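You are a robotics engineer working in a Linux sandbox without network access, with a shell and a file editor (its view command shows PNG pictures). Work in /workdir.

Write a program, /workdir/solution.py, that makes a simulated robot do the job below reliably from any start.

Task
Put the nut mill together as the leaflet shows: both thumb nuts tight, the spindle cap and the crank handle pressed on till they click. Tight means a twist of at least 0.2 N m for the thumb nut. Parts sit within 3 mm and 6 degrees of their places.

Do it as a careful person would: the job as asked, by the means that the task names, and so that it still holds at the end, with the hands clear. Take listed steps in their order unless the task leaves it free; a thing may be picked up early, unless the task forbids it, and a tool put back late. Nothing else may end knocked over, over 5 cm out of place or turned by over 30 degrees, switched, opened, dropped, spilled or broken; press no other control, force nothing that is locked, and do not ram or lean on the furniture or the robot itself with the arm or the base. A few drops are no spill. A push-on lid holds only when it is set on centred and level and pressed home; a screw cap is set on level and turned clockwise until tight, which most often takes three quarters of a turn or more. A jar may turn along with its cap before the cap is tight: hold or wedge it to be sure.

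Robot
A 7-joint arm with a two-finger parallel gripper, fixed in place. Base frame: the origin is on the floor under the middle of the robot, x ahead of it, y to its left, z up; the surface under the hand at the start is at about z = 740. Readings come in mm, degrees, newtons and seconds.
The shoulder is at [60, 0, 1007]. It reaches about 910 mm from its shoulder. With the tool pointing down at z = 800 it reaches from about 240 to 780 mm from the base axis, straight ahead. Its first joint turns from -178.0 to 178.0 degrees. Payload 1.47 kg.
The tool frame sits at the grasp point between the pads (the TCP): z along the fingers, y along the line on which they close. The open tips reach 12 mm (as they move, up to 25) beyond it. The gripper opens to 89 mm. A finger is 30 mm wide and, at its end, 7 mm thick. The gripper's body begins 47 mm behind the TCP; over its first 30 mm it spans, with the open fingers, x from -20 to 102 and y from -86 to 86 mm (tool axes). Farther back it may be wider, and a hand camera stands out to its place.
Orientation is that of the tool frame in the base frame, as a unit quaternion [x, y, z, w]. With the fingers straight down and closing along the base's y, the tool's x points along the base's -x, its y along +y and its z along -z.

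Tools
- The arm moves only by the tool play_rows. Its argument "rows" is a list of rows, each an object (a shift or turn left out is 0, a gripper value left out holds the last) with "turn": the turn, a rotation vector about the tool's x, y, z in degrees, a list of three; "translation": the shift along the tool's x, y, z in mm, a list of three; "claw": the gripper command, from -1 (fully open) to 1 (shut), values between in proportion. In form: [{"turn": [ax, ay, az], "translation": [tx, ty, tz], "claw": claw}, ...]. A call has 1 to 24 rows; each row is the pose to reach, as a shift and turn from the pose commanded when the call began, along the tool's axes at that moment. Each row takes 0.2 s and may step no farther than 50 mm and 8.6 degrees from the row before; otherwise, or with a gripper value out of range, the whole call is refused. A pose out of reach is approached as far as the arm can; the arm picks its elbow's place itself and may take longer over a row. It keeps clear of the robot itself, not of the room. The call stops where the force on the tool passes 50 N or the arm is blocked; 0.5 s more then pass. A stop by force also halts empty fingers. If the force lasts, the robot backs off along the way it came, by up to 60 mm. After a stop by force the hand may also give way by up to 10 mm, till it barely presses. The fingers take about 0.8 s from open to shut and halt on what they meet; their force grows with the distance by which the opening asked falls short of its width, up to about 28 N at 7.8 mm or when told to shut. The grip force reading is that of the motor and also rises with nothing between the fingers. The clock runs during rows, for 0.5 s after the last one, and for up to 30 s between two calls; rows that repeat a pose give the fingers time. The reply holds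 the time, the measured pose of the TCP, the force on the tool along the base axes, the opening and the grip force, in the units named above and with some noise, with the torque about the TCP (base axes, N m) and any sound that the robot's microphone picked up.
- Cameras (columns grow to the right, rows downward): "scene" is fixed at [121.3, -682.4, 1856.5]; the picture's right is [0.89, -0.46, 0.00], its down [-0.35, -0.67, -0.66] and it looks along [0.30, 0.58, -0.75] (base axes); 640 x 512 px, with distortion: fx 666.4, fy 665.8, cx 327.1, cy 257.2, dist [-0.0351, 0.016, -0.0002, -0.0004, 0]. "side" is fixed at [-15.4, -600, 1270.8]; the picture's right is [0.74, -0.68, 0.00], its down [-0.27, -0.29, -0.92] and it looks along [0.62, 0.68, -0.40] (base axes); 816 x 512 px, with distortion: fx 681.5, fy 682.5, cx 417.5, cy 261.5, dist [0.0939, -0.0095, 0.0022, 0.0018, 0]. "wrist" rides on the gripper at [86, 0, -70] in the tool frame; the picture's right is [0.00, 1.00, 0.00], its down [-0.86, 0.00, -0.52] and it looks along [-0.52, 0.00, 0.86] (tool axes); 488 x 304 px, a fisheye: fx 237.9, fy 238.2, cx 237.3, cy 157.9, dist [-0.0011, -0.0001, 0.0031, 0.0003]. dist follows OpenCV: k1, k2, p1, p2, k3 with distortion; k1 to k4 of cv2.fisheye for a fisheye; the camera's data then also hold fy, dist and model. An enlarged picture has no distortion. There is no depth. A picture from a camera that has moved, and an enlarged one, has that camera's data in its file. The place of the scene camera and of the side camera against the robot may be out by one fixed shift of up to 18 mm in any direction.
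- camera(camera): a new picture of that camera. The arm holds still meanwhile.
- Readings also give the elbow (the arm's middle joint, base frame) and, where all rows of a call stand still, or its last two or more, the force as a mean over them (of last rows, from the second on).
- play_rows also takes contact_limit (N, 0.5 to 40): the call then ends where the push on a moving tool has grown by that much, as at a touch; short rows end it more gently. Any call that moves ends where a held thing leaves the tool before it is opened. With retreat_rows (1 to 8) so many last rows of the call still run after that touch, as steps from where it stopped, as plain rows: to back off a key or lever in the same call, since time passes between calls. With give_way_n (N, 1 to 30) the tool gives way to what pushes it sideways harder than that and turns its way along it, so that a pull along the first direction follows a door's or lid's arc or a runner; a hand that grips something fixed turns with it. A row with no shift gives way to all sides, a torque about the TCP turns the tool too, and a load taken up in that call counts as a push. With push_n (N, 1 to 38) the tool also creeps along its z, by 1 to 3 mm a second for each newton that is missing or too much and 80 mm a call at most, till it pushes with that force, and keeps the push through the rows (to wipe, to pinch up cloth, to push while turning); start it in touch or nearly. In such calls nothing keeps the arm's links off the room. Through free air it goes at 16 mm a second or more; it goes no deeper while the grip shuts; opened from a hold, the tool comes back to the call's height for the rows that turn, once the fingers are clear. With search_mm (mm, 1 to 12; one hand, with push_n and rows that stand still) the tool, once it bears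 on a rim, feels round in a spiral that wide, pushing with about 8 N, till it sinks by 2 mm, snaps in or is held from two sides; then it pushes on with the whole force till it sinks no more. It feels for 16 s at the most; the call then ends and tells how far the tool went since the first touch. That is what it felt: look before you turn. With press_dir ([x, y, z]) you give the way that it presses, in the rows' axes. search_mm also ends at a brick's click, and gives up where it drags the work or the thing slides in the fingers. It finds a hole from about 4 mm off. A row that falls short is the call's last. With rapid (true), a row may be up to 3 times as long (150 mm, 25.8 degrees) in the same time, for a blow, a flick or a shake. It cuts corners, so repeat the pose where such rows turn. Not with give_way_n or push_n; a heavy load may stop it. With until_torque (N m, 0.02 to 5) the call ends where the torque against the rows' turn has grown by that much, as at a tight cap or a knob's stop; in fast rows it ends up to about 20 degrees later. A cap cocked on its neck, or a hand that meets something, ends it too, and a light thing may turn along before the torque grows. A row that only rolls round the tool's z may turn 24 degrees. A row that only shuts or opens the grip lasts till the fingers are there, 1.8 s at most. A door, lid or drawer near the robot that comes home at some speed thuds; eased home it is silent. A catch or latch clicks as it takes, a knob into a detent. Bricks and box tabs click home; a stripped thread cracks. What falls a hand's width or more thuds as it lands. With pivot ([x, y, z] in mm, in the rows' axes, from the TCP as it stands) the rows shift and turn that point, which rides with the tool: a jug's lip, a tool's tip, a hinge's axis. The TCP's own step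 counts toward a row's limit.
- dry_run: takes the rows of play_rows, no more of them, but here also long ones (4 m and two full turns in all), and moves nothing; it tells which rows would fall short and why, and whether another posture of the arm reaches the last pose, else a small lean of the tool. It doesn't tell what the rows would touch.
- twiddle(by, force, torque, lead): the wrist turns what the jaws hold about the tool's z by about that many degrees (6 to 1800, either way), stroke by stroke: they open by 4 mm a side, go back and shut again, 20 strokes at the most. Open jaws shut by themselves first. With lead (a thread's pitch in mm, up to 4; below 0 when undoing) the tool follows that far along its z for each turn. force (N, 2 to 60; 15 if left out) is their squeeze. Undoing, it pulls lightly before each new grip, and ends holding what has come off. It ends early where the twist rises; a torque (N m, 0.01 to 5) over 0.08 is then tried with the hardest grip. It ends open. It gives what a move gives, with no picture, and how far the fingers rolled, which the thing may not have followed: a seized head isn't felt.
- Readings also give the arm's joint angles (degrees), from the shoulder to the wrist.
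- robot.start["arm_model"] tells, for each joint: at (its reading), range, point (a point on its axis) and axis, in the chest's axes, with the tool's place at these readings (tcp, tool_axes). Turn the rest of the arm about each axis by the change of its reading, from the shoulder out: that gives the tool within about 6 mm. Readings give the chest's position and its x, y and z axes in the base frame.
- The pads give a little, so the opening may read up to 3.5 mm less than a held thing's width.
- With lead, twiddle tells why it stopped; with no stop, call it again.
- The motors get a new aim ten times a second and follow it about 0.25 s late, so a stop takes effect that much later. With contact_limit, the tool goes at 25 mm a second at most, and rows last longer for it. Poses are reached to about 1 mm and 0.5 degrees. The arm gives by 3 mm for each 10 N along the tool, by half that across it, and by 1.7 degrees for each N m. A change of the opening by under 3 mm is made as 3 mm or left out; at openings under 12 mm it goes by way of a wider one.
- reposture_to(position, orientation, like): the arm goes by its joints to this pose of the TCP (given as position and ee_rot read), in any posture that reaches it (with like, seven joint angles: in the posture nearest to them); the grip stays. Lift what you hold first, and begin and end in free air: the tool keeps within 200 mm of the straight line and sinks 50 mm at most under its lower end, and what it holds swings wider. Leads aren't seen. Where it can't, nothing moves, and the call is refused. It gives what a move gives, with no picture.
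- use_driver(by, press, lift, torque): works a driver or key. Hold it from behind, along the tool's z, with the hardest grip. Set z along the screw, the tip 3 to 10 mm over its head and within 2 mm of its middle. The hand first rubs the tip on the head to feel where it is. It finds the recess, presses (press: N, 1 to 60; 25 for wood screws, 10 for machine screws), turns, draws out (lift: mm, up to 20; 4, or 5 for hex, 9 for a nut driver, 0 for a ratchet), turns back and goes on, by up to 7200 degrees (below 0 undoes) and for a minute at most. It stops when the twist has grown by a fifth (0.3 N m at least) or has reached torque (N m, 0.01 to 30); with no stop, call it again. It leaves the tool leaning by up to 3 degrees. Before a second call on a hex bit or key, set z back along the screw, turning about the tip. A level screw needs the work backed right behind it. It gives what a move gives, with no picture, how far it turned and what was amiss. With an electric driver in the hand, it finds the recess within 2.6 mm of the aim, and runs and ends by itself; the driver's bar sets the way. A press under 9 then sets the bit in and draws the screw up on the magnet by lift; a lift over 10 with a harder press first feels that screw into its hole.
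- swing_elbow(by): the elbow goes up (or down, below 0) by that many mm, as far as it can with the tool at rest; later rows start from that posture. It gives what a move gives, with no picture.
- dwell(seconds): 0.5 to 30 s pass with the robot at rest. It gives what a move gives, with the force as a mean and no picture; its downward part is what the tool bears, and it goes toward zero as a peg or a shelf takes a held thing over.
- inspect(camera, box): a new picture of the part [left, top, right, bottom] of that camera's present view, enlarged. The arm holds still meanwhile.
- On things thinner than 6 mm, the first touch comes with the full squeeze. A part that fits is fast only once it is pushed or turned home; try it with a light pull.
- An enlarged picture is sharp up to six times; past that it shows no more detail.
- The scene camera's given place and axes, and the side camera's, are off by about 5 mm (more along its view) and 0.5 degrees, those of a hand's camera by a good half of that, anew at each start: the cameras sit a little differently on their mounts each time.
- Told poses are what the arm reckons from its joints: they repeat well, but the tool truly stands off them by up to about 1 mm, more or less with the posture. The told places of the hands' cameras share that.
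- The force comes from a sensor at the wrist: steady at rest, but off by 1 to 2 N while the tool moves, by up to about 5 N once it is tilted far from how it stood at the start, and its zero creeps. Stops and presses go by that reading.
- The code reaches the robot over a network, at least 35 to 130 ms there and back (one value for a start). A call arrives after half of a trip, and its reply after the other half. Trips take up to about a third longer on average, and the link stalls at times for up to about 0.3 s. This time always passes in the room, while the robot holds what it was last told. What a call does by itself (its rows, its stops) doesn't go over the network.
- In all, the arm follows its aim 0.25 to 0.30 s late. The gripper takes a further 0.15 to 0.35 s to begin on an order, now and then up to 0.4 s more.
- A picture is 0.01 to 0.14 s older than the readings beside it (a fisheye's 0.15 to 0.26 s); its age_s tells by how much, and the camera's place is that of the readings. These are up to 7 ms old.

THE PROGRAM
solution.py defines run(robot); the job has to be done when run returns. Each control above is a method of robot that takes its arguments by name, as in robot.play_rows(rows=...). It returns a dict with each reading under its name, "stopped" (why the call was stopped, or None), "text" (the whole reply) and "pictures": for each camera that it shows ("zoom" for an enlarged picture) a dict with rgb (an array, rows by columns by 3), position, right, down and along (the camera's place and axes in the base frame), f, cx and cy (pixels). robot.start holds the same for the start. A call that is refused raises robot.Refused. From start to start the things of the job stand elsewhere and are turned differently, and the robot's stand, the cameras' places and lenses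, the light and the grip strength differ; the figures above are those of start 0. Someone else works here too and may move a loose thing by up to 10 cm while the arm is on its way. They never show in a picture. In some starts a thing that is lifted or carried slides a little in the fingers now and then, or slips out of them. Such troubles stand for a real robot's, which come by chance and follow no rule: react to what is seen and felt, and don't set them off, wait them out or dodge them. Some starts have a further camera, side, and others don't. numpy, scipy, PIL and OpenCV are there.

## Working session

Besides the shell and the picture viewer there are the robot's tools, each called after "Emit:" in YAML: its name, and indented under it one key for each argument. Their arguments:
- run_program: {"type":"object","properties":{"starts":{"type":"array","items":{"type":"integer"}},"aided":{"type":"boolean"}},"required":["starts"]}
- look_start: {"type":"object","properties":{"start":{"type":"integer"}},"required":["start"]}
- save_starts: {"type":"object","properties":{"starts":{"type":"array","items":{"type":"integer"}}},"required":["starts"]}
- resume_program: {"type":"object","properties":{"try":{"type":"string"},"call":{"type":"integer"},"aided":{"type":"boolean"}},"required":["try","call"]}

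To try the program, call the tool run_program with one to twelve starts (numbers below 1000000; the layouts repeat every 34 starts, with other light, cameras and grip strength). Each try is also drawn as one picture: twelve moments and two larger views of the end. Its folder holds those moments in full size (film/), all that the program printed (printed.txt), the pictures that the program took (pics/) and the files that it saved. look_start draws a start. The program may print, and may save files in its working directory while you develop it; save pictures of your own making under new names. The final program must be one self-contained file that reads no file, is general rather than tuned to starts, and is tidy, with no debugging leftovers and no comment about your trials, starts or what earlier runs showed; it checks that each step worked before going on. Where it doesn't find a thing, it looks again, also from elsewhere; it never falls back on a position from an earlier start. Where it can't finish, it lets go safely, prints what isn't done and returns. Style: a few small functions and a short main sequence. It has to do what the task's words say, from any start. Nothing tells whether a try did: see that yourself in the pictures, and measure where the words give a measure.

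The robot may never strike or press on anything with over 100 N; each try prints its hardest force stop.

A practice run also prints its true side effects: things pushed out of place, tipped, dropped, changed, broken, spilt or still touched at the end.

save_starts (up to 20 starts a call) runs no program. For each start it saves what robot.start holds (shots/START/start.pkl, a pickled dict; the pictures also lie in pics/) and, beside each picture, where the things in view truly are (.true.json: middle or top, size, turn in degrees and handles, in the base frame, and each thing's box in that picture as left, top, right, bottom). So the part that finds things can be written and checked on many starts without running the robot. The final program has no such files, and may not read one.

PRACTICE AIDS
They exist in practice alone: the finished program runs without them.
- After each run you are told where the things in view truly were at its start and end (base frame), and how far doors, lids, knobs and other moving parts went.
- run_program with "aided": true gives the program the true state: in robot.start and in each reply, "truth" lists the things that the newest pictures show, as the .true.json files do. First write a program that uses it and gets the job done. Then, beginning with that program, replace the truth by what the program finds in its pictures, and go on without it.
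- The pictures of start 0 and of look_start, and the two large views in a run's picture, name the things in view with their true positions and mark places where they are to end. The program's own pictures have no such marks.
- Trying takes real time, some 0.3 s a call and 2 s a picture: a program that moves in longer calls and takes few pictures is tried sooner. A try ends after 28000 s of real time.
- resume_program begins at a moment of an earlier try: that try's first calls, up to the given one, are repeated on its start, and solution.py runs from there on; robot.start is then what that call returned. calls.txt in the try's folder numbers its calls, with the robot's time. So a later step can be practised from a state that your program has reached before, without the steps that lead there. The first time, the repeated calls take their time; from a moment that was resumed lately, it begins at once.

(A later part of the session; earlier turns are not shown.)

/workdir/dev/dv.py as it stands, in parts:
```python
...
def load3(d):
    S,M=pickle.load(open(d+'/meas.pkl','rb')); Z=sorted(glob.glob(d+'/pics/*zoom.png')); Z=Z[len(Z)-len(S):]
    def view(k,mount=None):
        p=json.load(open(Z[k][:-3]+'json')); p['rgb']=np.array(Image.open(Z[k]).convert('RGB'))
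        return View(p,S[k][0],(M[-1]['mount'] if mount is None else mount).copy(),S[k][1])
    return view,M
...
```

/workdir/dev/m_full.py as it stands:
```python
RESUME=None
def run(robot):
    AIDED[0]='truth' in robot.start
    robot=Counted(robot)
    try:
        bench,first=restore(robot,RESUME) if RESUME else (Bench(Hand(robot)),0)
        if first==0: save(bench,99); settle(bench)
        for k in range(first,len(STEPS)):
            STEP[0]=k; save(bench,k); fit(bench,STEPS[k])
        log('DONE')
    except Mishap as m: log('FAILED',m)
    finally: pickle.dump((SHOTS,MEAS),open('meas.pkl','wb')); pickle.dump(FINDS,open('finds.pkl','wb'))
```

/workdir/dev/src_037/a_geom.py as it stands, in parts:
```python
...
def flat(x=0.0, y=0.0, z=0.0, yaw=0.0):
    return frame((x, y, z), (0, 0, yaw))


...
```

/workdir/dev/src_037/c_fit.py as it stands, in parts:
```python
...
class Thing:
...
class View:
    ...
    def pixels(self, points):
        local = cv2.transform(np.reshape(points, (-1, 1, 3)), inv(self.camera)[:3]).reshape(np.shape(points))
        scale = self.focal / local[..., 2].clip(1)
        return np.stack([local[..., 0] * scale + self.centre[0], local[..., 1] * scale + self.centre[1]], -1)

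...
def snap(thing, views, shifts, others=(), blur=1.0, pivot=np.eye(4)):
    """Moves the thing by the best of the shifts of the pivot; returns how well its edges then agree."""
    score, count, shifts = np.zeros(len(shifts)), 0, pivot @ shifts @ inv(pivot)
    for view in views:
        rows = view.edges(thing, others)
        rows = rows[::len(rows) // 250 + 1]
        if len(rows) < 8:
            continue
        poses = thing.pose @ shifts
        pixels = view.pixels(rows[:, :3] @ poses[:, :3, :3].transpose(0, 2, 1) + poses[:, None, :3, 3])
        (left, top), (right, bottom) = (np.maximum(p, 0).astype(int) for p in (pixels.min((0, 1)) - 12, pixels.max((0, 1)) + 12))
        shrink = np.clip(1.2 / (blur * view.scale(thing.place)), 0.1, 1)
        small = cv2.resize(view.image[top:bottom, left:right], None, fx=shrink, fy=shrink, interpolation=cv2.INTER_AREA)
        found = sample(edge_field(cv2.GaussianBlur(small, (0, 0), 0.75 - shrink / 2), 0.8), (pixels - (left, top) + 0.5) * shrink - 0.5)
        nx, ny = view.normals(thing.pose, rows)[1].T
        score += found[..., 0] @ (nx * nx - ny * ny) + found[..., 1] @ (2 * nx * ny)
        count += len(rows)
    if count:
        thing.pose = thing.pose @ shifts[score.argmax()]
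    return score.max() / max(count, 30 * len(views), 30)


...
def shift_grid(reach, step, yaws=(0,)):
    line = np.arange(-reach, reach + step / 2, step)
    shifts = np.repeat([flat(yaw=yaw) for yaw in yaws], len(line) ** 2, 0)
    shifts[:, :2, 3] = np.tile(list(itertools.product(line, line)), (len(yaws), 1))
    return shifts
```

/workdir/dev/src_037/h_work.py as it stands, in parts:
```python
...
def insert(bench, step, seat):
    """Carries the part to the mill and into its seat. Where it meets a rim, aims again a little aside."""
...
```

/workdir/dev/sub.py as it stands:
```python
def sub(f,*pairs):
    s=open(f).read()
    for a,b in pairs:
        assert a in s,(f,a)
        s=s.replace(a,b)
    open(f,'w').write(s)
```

View /tmp/a.png

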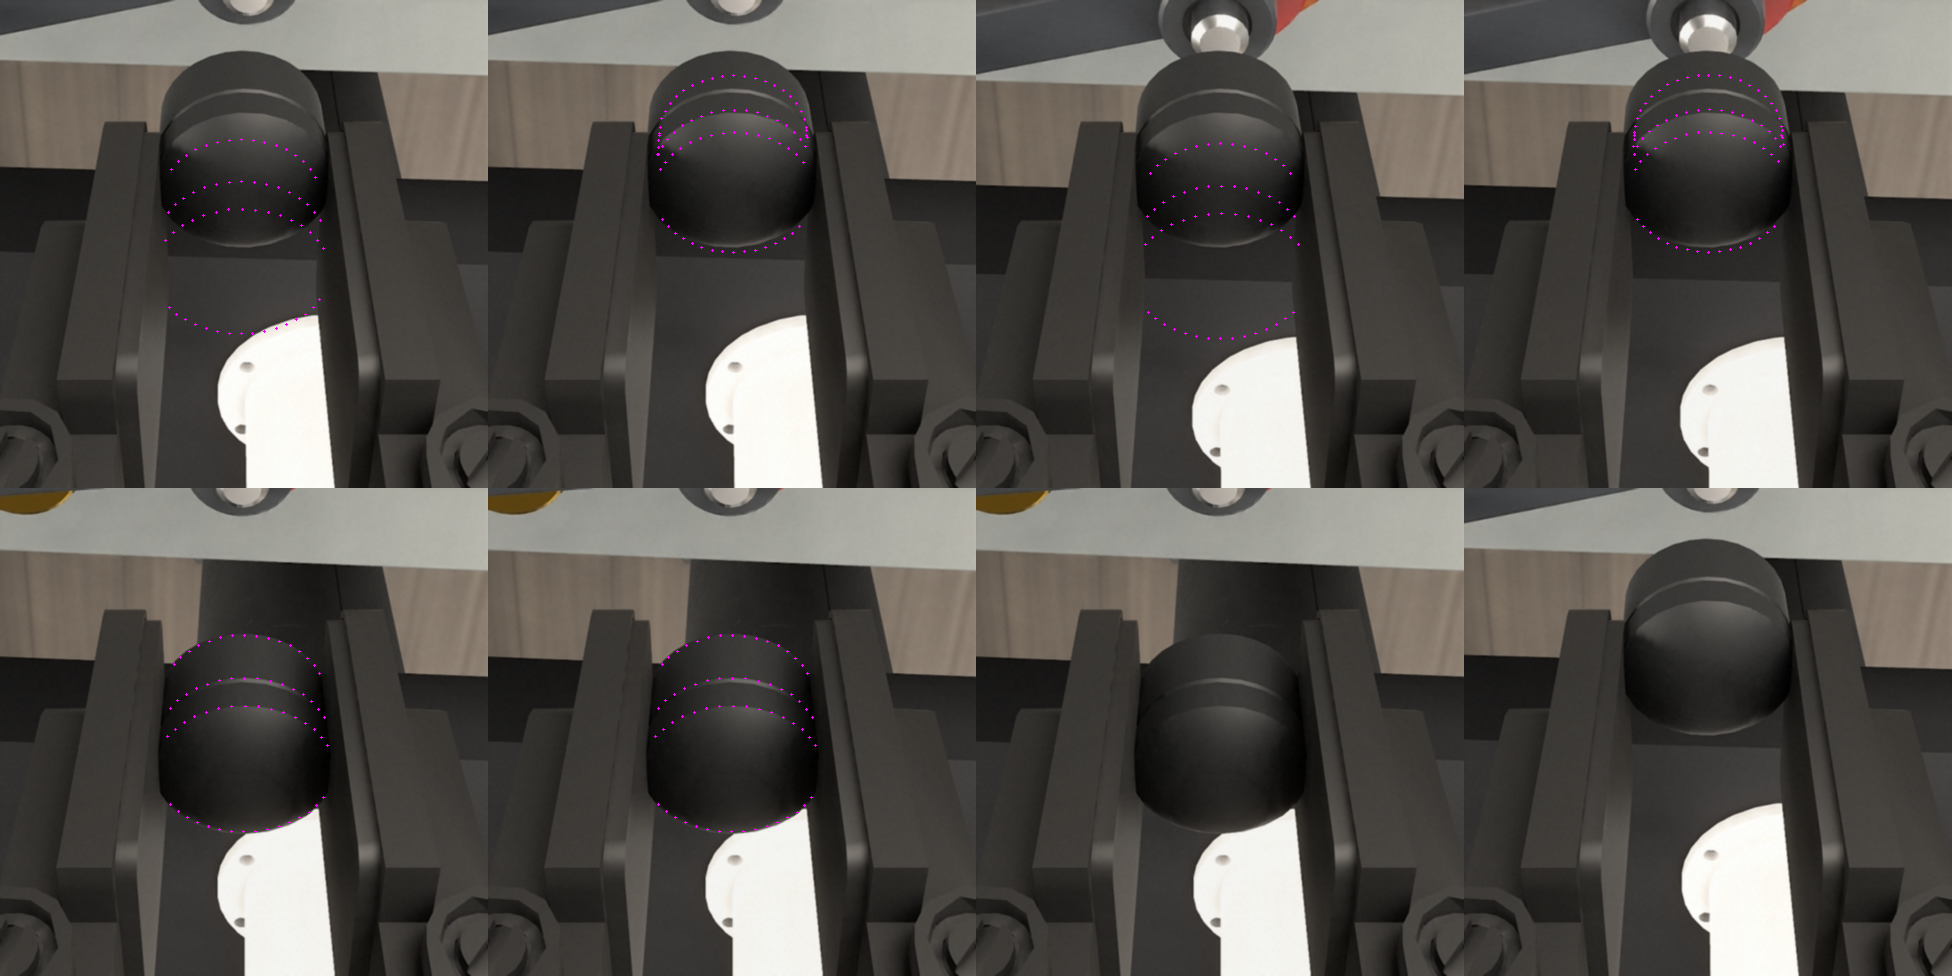

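```bash
cd /workdir && cat > dev/t_edit.py <<'EOF'
import sys; sys.path.insert(0,'dev')
from sub import sub
sub('src/c_fit.py',
('''        (left, top), (right, bottom) = (np.maximum(p, 0).astype(int) for p in (pixels.min((0, 1)) - 12, pixels.max((0, 1)) + 12))
''','''        left, top = np.clip(pixels.min((0, 1)) - 12, 0, np.subtract(view.image.shape[1::-1], 24)).astype(int)
        right, bottom = np.maximum(pixels.max((0, 1)) + 12, 24).astype(int)
'''))
EOF
python3 dev/t_edit.py && python3 - <<'EOF'
import sys; sys.path.insert(0,'dev')
from dv import *
view,M=load3('runs/037_start205')
m=[m for m in M if m['call']==502][0]; v=view(m['shot'],m['mount']); t=Thing('cap',m['before'])
print(snap(t,[v],shift_grid(3,.4)),t.place,m['after'][:3,3])
t=Thing('cap',m['before']); print(snap(t,[v],np.array([flat(x) for x in (80,90)])), snap(Thing('cap',m['before']),[v],np.array([flat(x) for x in (-80,-90)])))
EOF
bash dev/build.sh dev/common.py dev/m_full.py && bash dev/lint.sh
```

```text
0.7324614912293429 [565.96 -17.07 740.  ] [565.12 -17.19 740.  ]
0.0854395564491073 0.028238203823202745
undefined: set()
```

Emit:
run_program:
  starts: [215,216,217,218,219,220,221,222,223,224,225,226]

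```text
start 215: the program ran to its end; ended at 1195 s after 566 calls; force stops 0; side effects: none; picture: runs/038_start215/film.png
truly, at the start (base frame, mm): nut mill base middle [574.0, 161.0, 825.0], turned 80.0 degrees; meal cup middle [559.0, 372.0, 764.0], turned -95.0 degrees; mill deck middle [726.0, 355.0, 750.0], turned 115.0 degrees; burr ring middle [397.0, 93.0, 754.0], turned 157.0 degrees; burr spindle middle [761.0, 236.0, 813.0], turned -91.0 degrees; feed auger middle [446.0, -45.0, 756.0], turned 58.0 degrees; copper hopper middle [719.0, -53.0, 766.0], turned 116.0 degrees; spacer sleeve middle [754.0, 69.0, 777.0], turned -106.0 degrees; spacer sleeve middle [773.0, 32.0, 777.0], turned -90.0 degrees; mill bridge middle [698.0, 91.0, 744.0], turned -76.0 degrees; blue thrust collar middle [512.0, -72.0, 746.0], turned 75.0 degrees; red setting ring middle [498.0, 41.0, 745.0], turned -43.0 degrees; mill crank middle [605.0, -108.0, 756.0], turned 7.0 degrees; thumb nut middle [464.0, 186.0, 747.0], turned 3.0 degrees; thumb nut middle [465.0, 275.0, 747.0], turned 34.0 degrees; spindle cap middle [505.0, -15.0, 749.0], turned -169.0 degrees
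truly, at the end (base frame, mm): nut mill base middle [574.0, 161.0, 825.0], turned 80.0 degrees; meal cup middle [585.0, 159.0, 776.0], turned 80.0 degrees; mill deck middle [574.0, 161.0, 816.0], turned 80.0 degrees; burr ring middle [574.0, 161.0, 826.0], turned 178.0 degrees; burr spindle middle [575.0, 161.0, 874.0], turned -99.0 degrees; feed auger middle [574.0, 161.0, 857.0], turned 79.0 degrees; copper hopper middle [574.0, 161.0, 853.0], turned 152.0 degrees; spacer sleeve middle [565.0, 112.0, 849.0], turned 4.0 degrees; spacer sleeve middle [583.0, 210.0, 849.0], turned -55.0 degrees; mill bridge middle [574.0, 161.0, 890.0], turned 80.0 degrees; blue thrust collar middle [575.0, 162.0, 900.0], turned -145.0 degrees; red setting ring middle [575.0, 162.0, 912.0], turned 97.0 degrees; mill crank middle [580.0, 195.0, 932.0], turned 81.0 degrees; thumb nut middle [565.0, 112.0, 901.0], turned -111.0 degrees; thumb nut middle [583.0, 210.0, 901.0], turned 87.0 degrees; spindle cap middle [575.0, 162.0, 943.0], turned -149.0 degrees
DONE

start 216: the program ran to its end; ended at 1848 s after 1307 calls; force stops 0; side effects: none; picture: runs/038_start216/film.png
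truly, at the start (base frame, mm): nut mill base middle [564.0, 126.0, 825.0], turned 18.0 degrees; meal cup middle [528.0, 289.0, 764.0], turned -83.0 degrees; mill deck middle [721.0, 353.0, 750.0], turned -93.0 degrees; burr ring middle [583.0, -129.0, 754.0], turned 156.0 degrees; burr spindle middle [781.0, 225.0, 813.0], turned -90.0 degrees; feed auger middle [423.0, 108.0, 756.0], turned -127.0 degrees; copper hopper middle [760.0, -53.0, 766.0], turned -96.0 degrees; spacer sleeve middle [720.0, 171.0, 777.0], turned -86.0 degrees; spacer sleeve middle [765.0, 71.0, 777.0], turned -118.0 degrees; mill bridge middle [711.0, 72.0, 744.0], turned -81.0 degrees; blue thrust collar middle [426.0, 37.0, 746.0], turned -114.0 degrees; red setting ring middle [826.0, -143.0, 745.0], turned -27.0 degrees; mill crank middle [489.0, -80.0, 756.0], turned 132.0 degrees; thumb nut middle [445.0, 159.0, 747.0], turned 70.0 degrees; thumb nut middle [714.0, 259.0, 747.0], turned 152.0 degrees; spindle cap middle [625.0, 6.0, 749.0], turned 44.0 degrees
truly, at the end (base frame, mm): nut mill base middle [564.0, 126.0, 825.0], turned 18.0 degrees; meal cup middle [569.0, 116.0, 776.0], turned 18.0 degrees; mill deck middle [606.0, 298.0, 750.0], turned -95.0 degrees; burr ring middle [583.0, -129.0, 754.0], turned 156.0 degrees; burr spindle middle [781.0, 225.0, 813.0], turned -90.0 degrees; feed auger middle [423.0, 108.0, 756.0], turned -127.0 degrees; copper hopper middle [760.0, -53.0, 766.0], turned -96.0 degrees; spacer sleeve middle [720.0, 171.0, 777.0], turned -86.0 degrees; spacer sleeve middle [765.0, 71.0, 777.0], turned -118.0 degrees; mill bridge middle [711.0, 72.0, 744.0], turned -81.0 degrees; blue thrust collar middle [426.0, 37.0, 746.0], turned -114.0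 degrees; red setting ring middle [826.0, -143.0, 745.0], turned -27.0 degrees; mill crank middle [489.0, -80.0, 756.0], turned 132.0 degrees; thumb nut middle [445.0, 159.0, 747.0], turned 70.0 degrees; thumb nut middle [714.0, 259.0, 747.0], turned 152.0 degrees; spindle cap middle [625.0, 6.0, 749.0], turned 44.0 degrees
the cup does not go in; looking again
the part has slipped out of the fingers; looking again
the part has slipped out of the fingers; looking again
the part has slipped out of the fingers; looking again
the deck does not go in; looking again
the deck does not go in; looking again
the deck does not go in; looking again
the deck does not go in; looking again
the deck does not go in; looking again
the deck does not go in; looking again
the deck does not go in; looking again
the deck does not go in; looking again
the deck does not go in; looking again
FAILED the deck could not be fitted

start 217: the program ran to its end; ended at 1122 s after 546 calls; force stops 0; side effects: none; picture: runs/038_start217/film.png
truly, at the start (base frame, mm): nut mill base middle [520.0, 136.0, 825.0], turned -86.0 degrees; meal cup middle [433.0, 301.0, 764.0], turned -12.0 degrees; mill deck middle [659.0, 325.0, 750.0], turned -177.0 degrees; burr ring middle [566.0, 8.0, 754.0], turned -77.0 degrees; burr spindle middle [703.0, 214.0, 813.0], turned -90.0 degrees; feed auger middle [389.0, 37.0, 756.0], turned -121.0 degrees; copper hopper middle [668.0, -138.0, 766.0], turned 180.0 degrees; spacer sleeve middle [710.0, 28.0, 777.0], turned -108.0 degrees; spacer sleeve middle [709.0, -55.0, 777.0], turned -89.0 degrees; mill bridge middle [653.0, 43.0, 744.0], turned 99.0 degrees; blue thrust collar middle [405.0, 108.0, 746.0], turned 132.0 degrees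; red setting ring middle [459.0, -32.0, 745.0], turned -135.0 degrees; mill crank middle [284.0, -77.0, 756.0], turned -154.0 degrees; thumb nut middle [518.0, 301.0, 747.0], turned 60.0 degrees; thumb nut middle [705.0, 152.0, 747.0], turned -45.0 degrees; spindle cap middle [646.0, -64.0, 749.0], turned 99.0 degrees
truly, at the end (base frame, mm): nut mill base middle [520.0, 136.0, 825.0], turned -86.0 degrees; meal cup middle [509.0, 135.0, 776.0], turned -86.0 degrees; mill deck middle [520.0, 135.0, 816.0], turned 93.0 degrees; burr ring middle [519.0, 136.0, 826.0], turned 31.0 degrees; burr spindle middle [520.0, 135.0, 874.0], turned -102.0 degrees; feed auger middle [520.0, 135.0, 857.0], turned -105.0 degrees; copper hopper middle [518.0, 136.0, 853.0], turned -119.0 degrees; spacer sleeve middle [523.0, 86.0, 849.0], turned -90.0 degrees; spacer sleeve middle [516.0, 186.0, 849.0], turned 4.0 degrees; mill bridge middle [519.0, 135.0, 890.0], turned -86.0 degrees; blue thrust collar middle [520.0, 135.0, 900.0], turned 60.0 degrees; red setting ring middle [520.0, 134.0, 912.0], turned -71.0 degrees; mill crank middle [523.0, 101.0, 932.0], turned -86.0 degrees; thumb nut middle [517.0, 186.0, 901.0], turned 99.0 degrees; thumb nut middle [523.0, 86.0, 901.0], turned -42.0 degrees; spindle cap middle [521.0, 134.0, 943.0], turned 118.0 degrees
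DONE

start 218: the program ran to its end; ended at 1212 s after 589 calls; force stops 0; side effects: none; picture: runs/038_start218/film.png
truly, at the start (base frame, mm): nut mill base middle [598.0, 68.0, 825.0], turned 169.0 degrees; meal cup middle [616.0, 276.0, 764.0], turned -87.0 degrees; mill deck middle [786.0, 242.0, 750.0], turned -87.0 degrees; burr ring middle [810.0, -247.0, 754.0], turned -57.0 degrees; burr spindle middle [834.0, 92.0, 813.0], turned -90.0 degrees; feed auger middle [489.0, 18.0, 756.0], turned -71.0 degrees; copper hopper middle [625.0, -171.0, 766.0], turned 101.0 degrees; spacer sleeve middle [738.0, -81.0, 777.0], turned -94.0 degrees; spacer sleeve middle [746.0, -136.0, 777.0], turned -83.0 degrees; mill bridge middle [750.0, 43.0, 744.0], turned -57.0 degrees; blue thrust collar middle [345.0, -117.0, 746.0], turned -142.0 degrees; red setting ring middle [510.0, -106.0, 745.0], turned 36.0 degrees; mill crank middle [532.0, -219.0, 756.0], turned 106.0 degrees; thumb nut middle [452.0, 142.0, 747.0], turned 18.0 degrees; thumb nut middle [595.0, 187.0, 747.0], turned -100.0 degrees; spindle cap middle [713.0, -244.0, 749.0], turned 90.0 degrees
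truly, at the end (base frame, mm): nut mill base middle [598.0, 68.0, 825.0], turned 169.0 degrees; meal cup middle [599.0, 80.0, 776.0], turned 170.0 degrees; mill deck middle [598.0, 68.0, 816.0], turned 169.0 degrees; burr ring middle [598.0, 68.0, 826.0], turned -35.0 degrees; burr spindle middle [599.0, 67.0, 874.0], turned -88.0 degrees; feed auger middle [598.0, 67.0, 857.0], turned -79.0 degrees; copper hopper middle [598.0, 67.0, 853.0], turned 121.0 degrees; spacer sleeve middle [647.0, 59.0, 849.0], turned -14.0 degrees; spacer sleeve middle [549.0, 78.0, 849.0], turned -49.0 degrees; mill bridge middle [598.0, 68.0, 890.0], turned -11.0 degrees; blue thrust collar middle [598.0, 67.0, 900.0], turned -138.0 degrees; red setting ring middle [599.0, 67.0, 912.0], turned 40.0 degrees; mill crank middle [566.0, 73.0, 932.0], turned 170.0 degrees; thumb nut middle [549.0, 78.0, 901.0], turned -50.0 degrees; thumb nut middle [647.0, 59.0, 901.0], turned 132.0 degrees; spindle cap middle [599.0, 67.0, 943.0], turned 107.0 degrees
the burr ring has moved; looking again
DONE

start 219: the program ran to its end; ended at 1299 s after 575 calls; force stops 0; side effects: none; picture: runs/038_start219/film.png
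truly, at the start (base frame, mm): nut mill base middle [610.0, 61.0, 825.0], turned 1.0 degrees; meal cup middle [495.0, 331.0, 764.0], turned -88.0 degrees; mill deck middle [730.0, 316.0, 750.0], turned -94.0 degrees; burr ring middle [666.0, -131.0, 754.0], turned -167.0 degrees; burr spindle middle [784.0, 184.0, 813.0], turned -90.0 degrees; feed auger middle [584.0, -40.0, 756.0], turned -121.0 degrees; copper hopper middle [758.0, -89.0, 766.0], turned 95.0 degrees; spacer sleeve middle [777.0, 32.0, 777.0], turned -70.0 degrees; spacer sleeve middle [684.0, -51.0, 777.0], turned -113.0 degrees; mill bridge middle [710.0, 70.0, 744.0], turned -90.0 degrees; blue thrust collar middle [418.0, -188.0, 746.0], turned 137.0 degrees; red setting ring middle [381.0, -42.0, 745.0], turned -29.0 degrees; mill crank middle [471.0, 145.0, 756.0], turned 127.0 degrees; thumb nut middle [372.0, 180.0, 747.0], turned 41.0 degrees; thumb nut middle [562.0, 175.0, 747.0], turned 66.0 degrees; spindle cap middle [632.0, 173.0, 749.0], turned -69.0 degrees
truly, at the end (base frame, mm): nut mill base middle [610.0, 61.0, 825.0], turned 1.0 degrees; meal cup middle [611.0, 50.0, 776.0], turned 1.0 degrees; mill deck middle [610.0, 60.0, 816.0], turned -179.0 degrees; burr ring middle [610.0, 61.0, 826.0], turned 149.0 degrees; burr spindle middle [610.0, 61.0, 874.0], turned -103.0 degrees; feed auger middle [610.0, 61.0, 857.0], turned -40.0 degrees; copper hopper middle [610.0, 60.0, 853.0], turned 97.0 degrees; spacer sleeve middle [560.0, 61.0, 849.0], turned -69.0 degrees; spacer sleeve middle [660.0, 61.0, 849.0], turned -82.0 degrees; mill bridge middle [610.0, 60.0, 890.0], turned -179.0 degrees; blue thrust collar middle [611.0, 61.0, 900.0], turned 167.0 degrees;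 red setting ring middle [611.0, 61.0, 912.0], turned -29.0 degrees; mill crank middle [644.0, 61.0, 932.0], turned 0.0 degrees; thumb nut middle [660.0, 61.0, 901.0], turned -17.0 degrees; thumb nut middle [560.0, 60.0, 901.0], turned -51.0 degrees; spindle cap middle [611.0, 61.0, 943.0], turned -127.0 degrees
DONE

start 220: the program ran to its end; ended at 1223 s after 574 calls; force stops 0; side effects: none; picture: runs/038_start220/film.png
truly, at the start (base frame, mm): nut mill base middle [527.0, -4.0, 825.0], turned -89.0 degrees; meal cup middle [515.0, 210.0, 764.0], turned -90.0 degrees; mill deck middle [648.0, 208.0, 750.0], turned -91.0 degrees; burr ring middle [496.0, 117.0, 754.0], turned 40.0 degrees; burr spindle middle [706.0, 67.0, 813.0], turned -80.0 degrees; feed auger middle [582.0, -117.0, 756.0], turned 93.0 degrees; copper hopper middle [637.0, -198.0, 766.0], turned 87.0 degrees; spacer sleeve middle [689.0, -86.0, 777.0], turned -80.0 degrees; spacer sleeve middle [728.0, -96.0, 777.0], turned -86.0 degrees; mill bridge middle [634.0, -1.0, 744.0], turned -90.0 degrees; blue thrust collar middle [376.0, -238.0, 746.0], turned -77.0 degrees; red setting ring middle [500.0, -215.0, 745.0], turned -94.0 degrees; mill crank middle [387.0, -55.0, 756.0], turned -13.0 degrees; thumb nut middle [696.0, -24.0, 747.0], turned 8.0 degrees; thumb nut middle [406.0, 245.0, 747.0], turned 172.0 degrees; spindle cap middle [723.0, -191.0, 749.0], turned 147.0 degrees
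truly, at the end (base frame, mm): nut mill base middle [527.0, -4.0, 825.0], turned -89.0 degrees; meal cup middle [515.0, -4.0, 776.0], turned -89.0 degrees; mill deck middle [526.0, -3.0, 816.0], turned -88.0 degrees; burr ring middle [526.0, -3.0, 826.0], turned -79.0 degrees; burr spindle middle [527.0, -4.0, 874.0], turned -76.0 degrees; feed auger middle [527.0, -4.0, 857.0], turned 6.0 degrees; copper hopper middle [527.0, -3.0, 853.0], turned 58.0 degrees; spacer sleeve middle [528.0, -53.0, 849.0], turned -131.0 degrees; spacer sleeve middle [526.0, 47.0, 849.0], turned 25.0 degrees; mill bridge middle [527.0, -4.0, 890.0], turned 91.0 degrees; blue thrust collar middle [527.0, -4.0, 900.0], turned -135.0 degrees; red setting ring middle [527.0, -5.0, 912.0], turned -125.0 degrees; mill crank middle [527.0, -38.0, 932.0], turned -90.0 degrees; thumb nut middle [525.0, 46.0, 901.0], turned 136.0 degrees; thumb nut middle [528.0, -54.0, 901.0], turned 27.0 degrees; spindle cap middle [527.0, -5.0, 943.0], turned -47.0 degrees
DONE

start 221: the program ran to its end; ended at 551 s after 361 calls; force stops 0; side effects: none; picture: runs/038_start221/film.png
truly, at the start (base frame, mm): nut mill base middle [608.0, 89.0, 825.0], turned -6.0 degrees; meal cup middle [495.0, 234.0, 764.0], turned 81.0 degrees; mill deck middle [783.0, 302.0, 750.0], turned -95.0 degrees; burr ring middle [361.0, -31.0, 754.0], turned 3.0 degrees; burr spindle middle [740.0, 196.0, 813.0], turned -108.0 degrees; feed auger middle [631.0, -53.0, 756.0], turned -102.0 degrees; copper hopper middle [718.0, -132.0, 766.0], turned -106.0 degrees; spacer sleeve middle [824.0, 71.0, 777.0], turned -92.0 degrees; spacer sleeve middle [831.0, -85.0, 777.0], turned -89.0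 degrees; mill bridge middle [747.0, 11.0, 744.0], turned -70.0 degrees; blue thrust collar middle [677.0, -32.0, 746.0], turned 71.0 degrees; red setting ring middle [479.0, -109.0, 745.0], turned -83.0 degrees; mill crank middle [470.0, 0.0, 756.0], turned -118.0 degrees; thumb nut middle [573.0, -37.0, 747.0], turned -62.0 degrees; thumb nut middle [599.0, 245.0, 747.0], turned 20.0 degrees; spindle cap middle [600.0, -169.0, 749.0], turned -26.0 degrees
truly, at the end (base frame, mm): nut mill base middle [608.0, 89.0, 825.0], turned -6.0 degrees; meal cup middle [607.0, 78.0, 776.0], turned -6.0 degrees; mill deck middle [607.0, 88.0, 816.0], turned -6.0 degrees; burr ring middle [607.0, 88.0, 826.0], turned 22.0 degrees; burr spindle middle [608.0, 89.0, 874.0], turned -116.0 degrees; feed auger middle [631.0, -53.0, 756.0], turned -102.0 degrees; copper hopper middle [718.0, -132.0, 766.0], turned -106.0 degrees; spacer sleeve middle [824.0, 71.0, 777.0], turned -92.0 degrees; spacer sleeve middle [831.0, -85.0, 777.0], turned -89.0 degrees; mill bridge middle [747.0, 11.0, 744.0], turned -70.0 degrees; blue thrust collar middle [677.0, -32.0, 746.0], turned 71.0 degrees; red setting ring middle [479.0, -109.0, 745.0], turned -83.0 degrees; mill crank middle [470.0, 0.0, 756.0], turned -118.0 degrees; thumb nut middle [573.0, -37.0, 747.0], turned -62.0 degrees; thumb nut middle [599.0, 245.0, 747.0], turned 20.0 degrees; spindle cap middle [600.0, -169.0, 749.0], turned -26.0 degrees
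the burr ring has moved; looking again
FAILED the spindle cannot be found

start 222: the program ran to its end; ended at 1141 s after 544 calls; force stops 0; side effects: none; picture: runs/038_start222/film.png
truly, at the start (base frame, mm): nut mill base middle [559.0, 172.0, 825.0], turned -99.0 degrees; meal cup middle [414.0, 359.0, 764.0], turned 110.0 degrees; mill deck middle [706.0, 355.0, 750.0], turned -117.0 degrees; burr ring middle [392.0, -62.0, 754.0], turned -150.0 degrees; burr spindle middle [764.0, 198.0, 813.0], turned -100.0 degrees; feed auger middle [508.0, 55.0, 756.0], turned -160.0 degrees; copper hopper middle [836.0, -111.0, 766.0], turned 89.0 degrees; spacer sleeve middle [772.0, 86.0, 777.0], turned -95.0 degrees; spacer sleeve middle [676.0, -44.0, 777.0], turned -62.0 degrees; mill bridge middle [703.0, 137.0, 744.0], turned -90.0 degrees; blue thrust collar middle [401.0, 109.0, 746.0], turned 36.0 degrees; red setting ring middle [757.0, -75.0, 745.0], turned 67.0 degrees; mill crank middle [579.0, -39.0, 756.0], turned 122.0 degrees; thumb nut middle [581.0, 47.0, 747.0], turned -70.0 degrees; thumb nut middle [661.0, 5.0, 747.0], turned 123.0 degrees; spindle cap middle [633.0, 59.0, 749.0], turned 145.0 degrees
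truly, at the end (base frame, mm): nut mill base middle [559.0, 172.0, 825.0], turned -99.0 degrees; meal cup middle [548.0, 174.0, 776.0], turned -99.0 degrees; mill deck middle [560.0, 172.0, 816.0], turned -99.0 degrees; burr ring middle [560.0, 173.0, 826.0], turned -99.0 degrees; burr spindle middle [560.0, 172.0, 874.0], turned -100.0 degrees; feed auger middle [560.0, 172.0, 857.0], turned -167.0 degrees; copper hopper middle [559.0, 173.0, 853.0], turned 107.0 degrees; spacer sleeve middle [551.0, 123.0, 849.0], turned -92.0 degrees; spacer sleeve middle [568.0, 222.0, 849.0], turned -12.0 degrees; mill bridge middle [560.0, 171.0, 890.0], turned -100.0 degrees; blue thrust collar middle [561.0, 171.0, 900.0], turned 57.0 degrees; red setting ring middle [561.0, 171.0, 912.0], turned 132.0 degrees; mill crank middle [555.0, 138.0, 932.0], turned -100.0 degrees; thumb nut middle [551.0, 123.0, 901.0], turned 89.0 degrees; thumb nut middle [568.0, 221.0, 901.0], turned -138.0 degrees; spindle cap middle [561.0, 171.0, 943.0], turned -156.0 degrees
DONE

start 223: the program ran to its end; ended at 1140 s after 539 calls; force stops 0; side effects: none; picture: runs/038_start223/film.png
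truly, at the start (base frame, mm): nut mill base middle [613.0, 99.0, 825.0], turned 174.0 degrees; meal cup middle [560.0, 310.0, 764.0], turned -93.0 degrees; mill deck middle [710.0, 303.0, 750.0], turned -14.0 degrees; burr ring middle [474.0, -48.0, 754.0], turned 166.0 degrees; burr spindle middle [734.0, 180.0, 813.0], turned -83.0 degrees; feed auger middle [651.0, 208.0, 756.0], turned 107.0 degrees; copper hopper middle [625.0, -60.0, 766.0], turned 1.0 degrees; spacer sleeve middle [737.0, 60.0, 777.0], turned -102.0 degrees; spacer sleeve middle [783.0, 73.0, 777.0], turned -93.0 degrees; mill bridge middle [430.0, 232.0, 744.0], turned -52.0 degrees; blue thrust collar middle [467.0, 45.0, 746.0], turned 152.0 degrees; red setting ring middle [452.0, -183.0, 745.0], turned -86.0 degrees; mill crank middle [728.0, -99.0, 756.0], turned -11.0 degrees; thumb nut middle [457.0, 141.0, 747.0], turned 13.0 degrees; thumb nut middle [546.0, -31.0, 747.0], turned -177.0 degrees; spindle cap middle [743.0, -167.0, 749.0], turned -89.0 degrees
truly, at the end (base frame, mm): nut mill base middle [614.0, 99.0, 825.0], turned 174.0 degrees; meal cup middle [614.0, 110.0, 776.0], turned 174.0 degrees; mill deck middle [613.0, 98.0, 816.0], turned -6.0 degrees; burr ring middle [612.0, 98.0, 826.0], turned 175.0 degrees; burr spindle middle [613.0, 99.0, 874.0], turned -96.0 degrees; feed auger middle [613.0, 98.0, 857.0], turned 37.0 degrees; copper hopper middle [613.0, 98.0, 853.0], turned 11.0 degrees; spacer sleeve middle [663.0, 93.0, 849.0], turned -107.0 degrees; spacer sleeve middle [564.0, 104.0, 849.0], turned -114.0 degrees; mill bridge middle [613.0, 98.0, 890.0], turned -6.0 degrees; blue thrust collar middle [613.0, 99.0, 900.0], turned 177.0 degrees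; red setting ring middle [613.0, 99.0, 912.0], turned -63.0 degrees; mill crank middle [580.0, 102.0, 932.0], turned 174.0 degrees; thumb nut middle [663.0, 94.0, 901.0], turned -72.0 degrees; thumb nut middle [564.0, 104.0, 901.0], turned -134.0 degrees; spindle cap middle [613.0, 99.0, 943.0], turned -68.0 degrees
DONE

start 224: the program ran to its end; ended at 1141 s after 545 calls; force stops 0; side effects: none; picture: runs/038_start224/film.png
truly, at the start (base frame, mm): nut mill base middle [595.0, 54.0, 825.0], turned -11.0 degrees; meal cup middle [539.0, 276.0, 764.0], turned -81.0 degrees; mill deck middle [716.0, 258.0, 750.0], turned 165.0 degrees; burr ring middle [608.0, -197.0, 754.0], turned -18.0 degrees; burr spindle middle [767.0, 100.0, 813.0], turned -88.0 degrees; feed auger middle [530.0, 195.0, 756.0], turned -153.0 degrees; copper hopper middle [727.0, -176.0, 766.0], turned -5.0 degrees; spacer sleeve middle [766.0, -11.0, 777.0], turned -63.0 degrees; spacer sleeve middle [657.0, -93.0, 777.0], turned -90.0 degrees; mill bridge middle [710.0, 20.0, 744.0], turned -90.0 degrees; blue thrust collar middle [447.0, 107.0, 746.0], turned 167.0 degrees; red setting ring middle [441.0, -61.0, 745.0], turned 112.0 degrees; mill crank middle [526.0, -177.0, 756.0], turned -72.0 degrees; thumb nut middle [396.0, 155.0, 747.0], turned 25.0 degrees; thumb nut middle [550.0, -88.0, 747.0], turned -32.0 degrees; spindle cap middle [345.0, -220.0, 749.0], turned -2.0 degrees
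truly, at the end (base frame, mm): nut mill base middle [595.0, 54.0, 825.0], turned -11.0 degrees; meal cup middle [594.0, 43.0, 776.0], turned -11.0 degrees; mill deck middle [596.0, 54.0, 816.0], turned 169.0 degrees; burr ring middle [595.0, 54.0, 826.0], turned 1.0 degrees; burr spindle middle [596.0, 55.0, 874.0], turned -78.0 degrees; feed auger middle [596.0, 54.0, 857.0], turned -154.0 degrees; copper hopper middle [596.0, 53.0, 853.0], turned 29.0 degrees; spacer sleeve middle [546.0, 63.0, 849.0], turned -103.0 degrees; spacer sleeve middle [644.0, 45.0, 849.0], turned -86.0 degrees; mill bridge middle [596.0, 54.0, 890.0], turned 169.0 degrees; blue thrust collar middle [596.0, 55.0, 900.0], turned 126.0 degrees; red setting ring middle [597.0, 54.0, 912.0], turned 132.0 degrees; mill crank middle [629.0, 48.0, 932.0], turned -11.0 degrees; thumb nut middle [644.0, 44.0, 901.0], turned 0.0 degrees; thumb nut middle [546.0, 63.0, 901.0], turned -43.0 degrees; spindle cap middle [597.0, 55.0, 943.0], turned 38.0 degrees
DONE

start 225: the program ran to its end; ended at 1175 s after 557 calls; force stops 0; side effects: none; picture: runs/038_start225/film.png
truly, at the start (base frame, mm): nut mill base middle [530.0, 60.0, 825.0], turned -90.0 degrees; meal cup middle [376.0, 74.0, 764.0], turned -98.0 degrees; mill deck middle [682.0, 257.0, 750.0], turned -86.0 degrees; burr ring middle [567.0, -248.0, 754.0], turned -63.0 degrees; burr spindle middle [715.0, 113.0, 813.0], turned -66.0 degrees; feed auger middle [489.0, -194.0, 756.0], turned 14.0 degrees; copper hopper middle [696.0, -183.0, 766.0], turned 152.0 degrees; spacer sleeve middle [736.0, -8.0, 777.0], turned -109.0 degrees; spacer sleeve middle [602.0, -102.0, 777.0], turned -118.0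 degrees; mill bridge middle [641.0, 66.0, 744.0], turned 97.0 degrees; blue thrust collar middle [540.0, -149.0, 746.0], turned -113.0 degrees; red setting ring middle [578.0, -45.0, 745.0], turned 160.0 degrees; mill crank middle [367.0, -152.0, 756.0], turned 103.0 degrees; thumb nut middle [442.0, -113.0, 747.0], turned -121.0 degrees; thumb nut middle [396.0, -26.0, 747.0], turned 86.0 degrees; spindle cap middle [415.0, -214.0, 749.0], turned 9.0 degrees
truly, at the end (base frame, mm): nut mill base middle [530.0, 60.0, 825.0], turned -90.0 degrees; meal cup middle [519.0, 60.0, 776.0], turned -90.0 degrees; mill deck middle [529.0, 60.0, 816.0], turned -90.0 degrees; burr ring middle [530.0, 59.0, 826.0], turned 12.0 degrees; burr spindle middle [530.0, 60.0, 874.0], turned -90.0 degrees; feed auger middle [530.0, 59.0, 857.0], turned 64.0 degrees; copper hopper middle [531.0, 59.0, 853.0], turned -146.0 degrees; spacer sleeve middle [530.0, 110.0, 849.0], turned 10.0 degrees; spacer sleeve middle [530.0, 10.0, 849.0], turned -58.0 degrees; mill bridge middle [530.0, 60.0, 890.0], turned 90.0 degrees; blue thrust collar middle [531.0, 60.0, 900.0], turned -10.0 degrees; red setting ring middle [531.0, 59.0, 912.0], turned 159.0 degrees; mill crank middle [530.0, 26.0, 932.0], turned -91.0 degrees; thumb nut middle [530.0, 10.0, 901.0], turned -45.0 degrees; thumb nut middle [530.0, 110.0, 901.0], turned 161.0 degrees; spindle cap middle [531.0, 59.0, 943.0], turned 45.0 degrees
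DONE

start 226: the program ran to its end; ended at 1226 s after 566 calls; force stops 0; side effects: none; picture: runs/038_start226/film.png
truly, at the start (base frame, mm): nut mill base middle [273.0, 3.0, 825.0], turned -93.0 degrees; meal cup middle [428.0, 253.0, 764.0], turned 3.0 degrees; mill deck middle [637.0, 288.0, 750.0], turned -81.0 degrees; burr ring middle [519.0, 148.0, 754.0], turned 79.0 degrees; burr spindle middle [678.0, 114.0, 813.0], turned -118.0 degrees; feed auger middle [306.0, -190.0, 756.0], turned 105.0 degrees; copper hopper middle [680.0, -164.0, 766.0], turned -95.0 degrees; spacer sleeve middle [725.0, 35.0, 777.0], turned -90.0 degrees; spacer sleeve middle [725.0, -37.0, 777.0], turned -91.0 degrees; mill bridge middle [570.0, -33.0, 744.0], turned -124.0 degrees; blue thrust collar middle [593.0, 71.0, 746.0], turned 141.0 degrees; red setting ring middle [441.0, -115.0, 745.0], turned -73.0 degrees; mill crank middle [677.0, 20.0, 756.0], turned -109.0 degrees; thumb nut middle [369.0, 110.0, 747.0], turned 45.0 degrees; thumb nut middle [534.0, 256.0, 747.0], turned -127.0 degrees; spindle cap middle [576.0, -213.0, 749.0], turned -68.0 degrees
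truly, at the end (base frame, mm): nut mill base middle [316.0, 3.0, 825.0], turned -92.0 degrees; meal cup middle [305.0, 4.0, 776.0], turned -92.0 degrees; mill deck middle [315.0, 3.0, 816.0], turned -92.0 degrees; burr ring middle [316.0, 3.0, 826.0], turned 107.0 degrees; burr spindle middle [316.0, 3.0, 874.0], turned -123.0 degrees; feed auger middle [316.0, 3.0, 857.0], turned 145.0 degrees; copper hopper middle [316.0, 3.0, 853.0], turned -35.0 degrees; spacer sleeve middle [314.0, -47.0, 849.0], turned 149.0 degrees; spacer sleeve middle [318.0, 53.0, 849.0], turned 26.0 degrees; mill bridge middle [316.0, 3.0, 890.0], turned -93.0 degrees; blue thrust collar middle [316.0, 3.0, 900.0], turned -132.0 degrees; red setting ring middle [316.0, 2.0, 912.0], turned -1.0 degrees; mill crank middle [315.0, -30.0, 932.0], turned -92.0 degrees; thumb nut middle [314.0, -47.0, 901.0], turned -157.0 degrees; thumb nut middle [318.0, 53.0, 901.0], turned -95.0 degrees; spindle cap middle [316.0, 3.0, 943.0], turned -44.0 degrees
DONE
```

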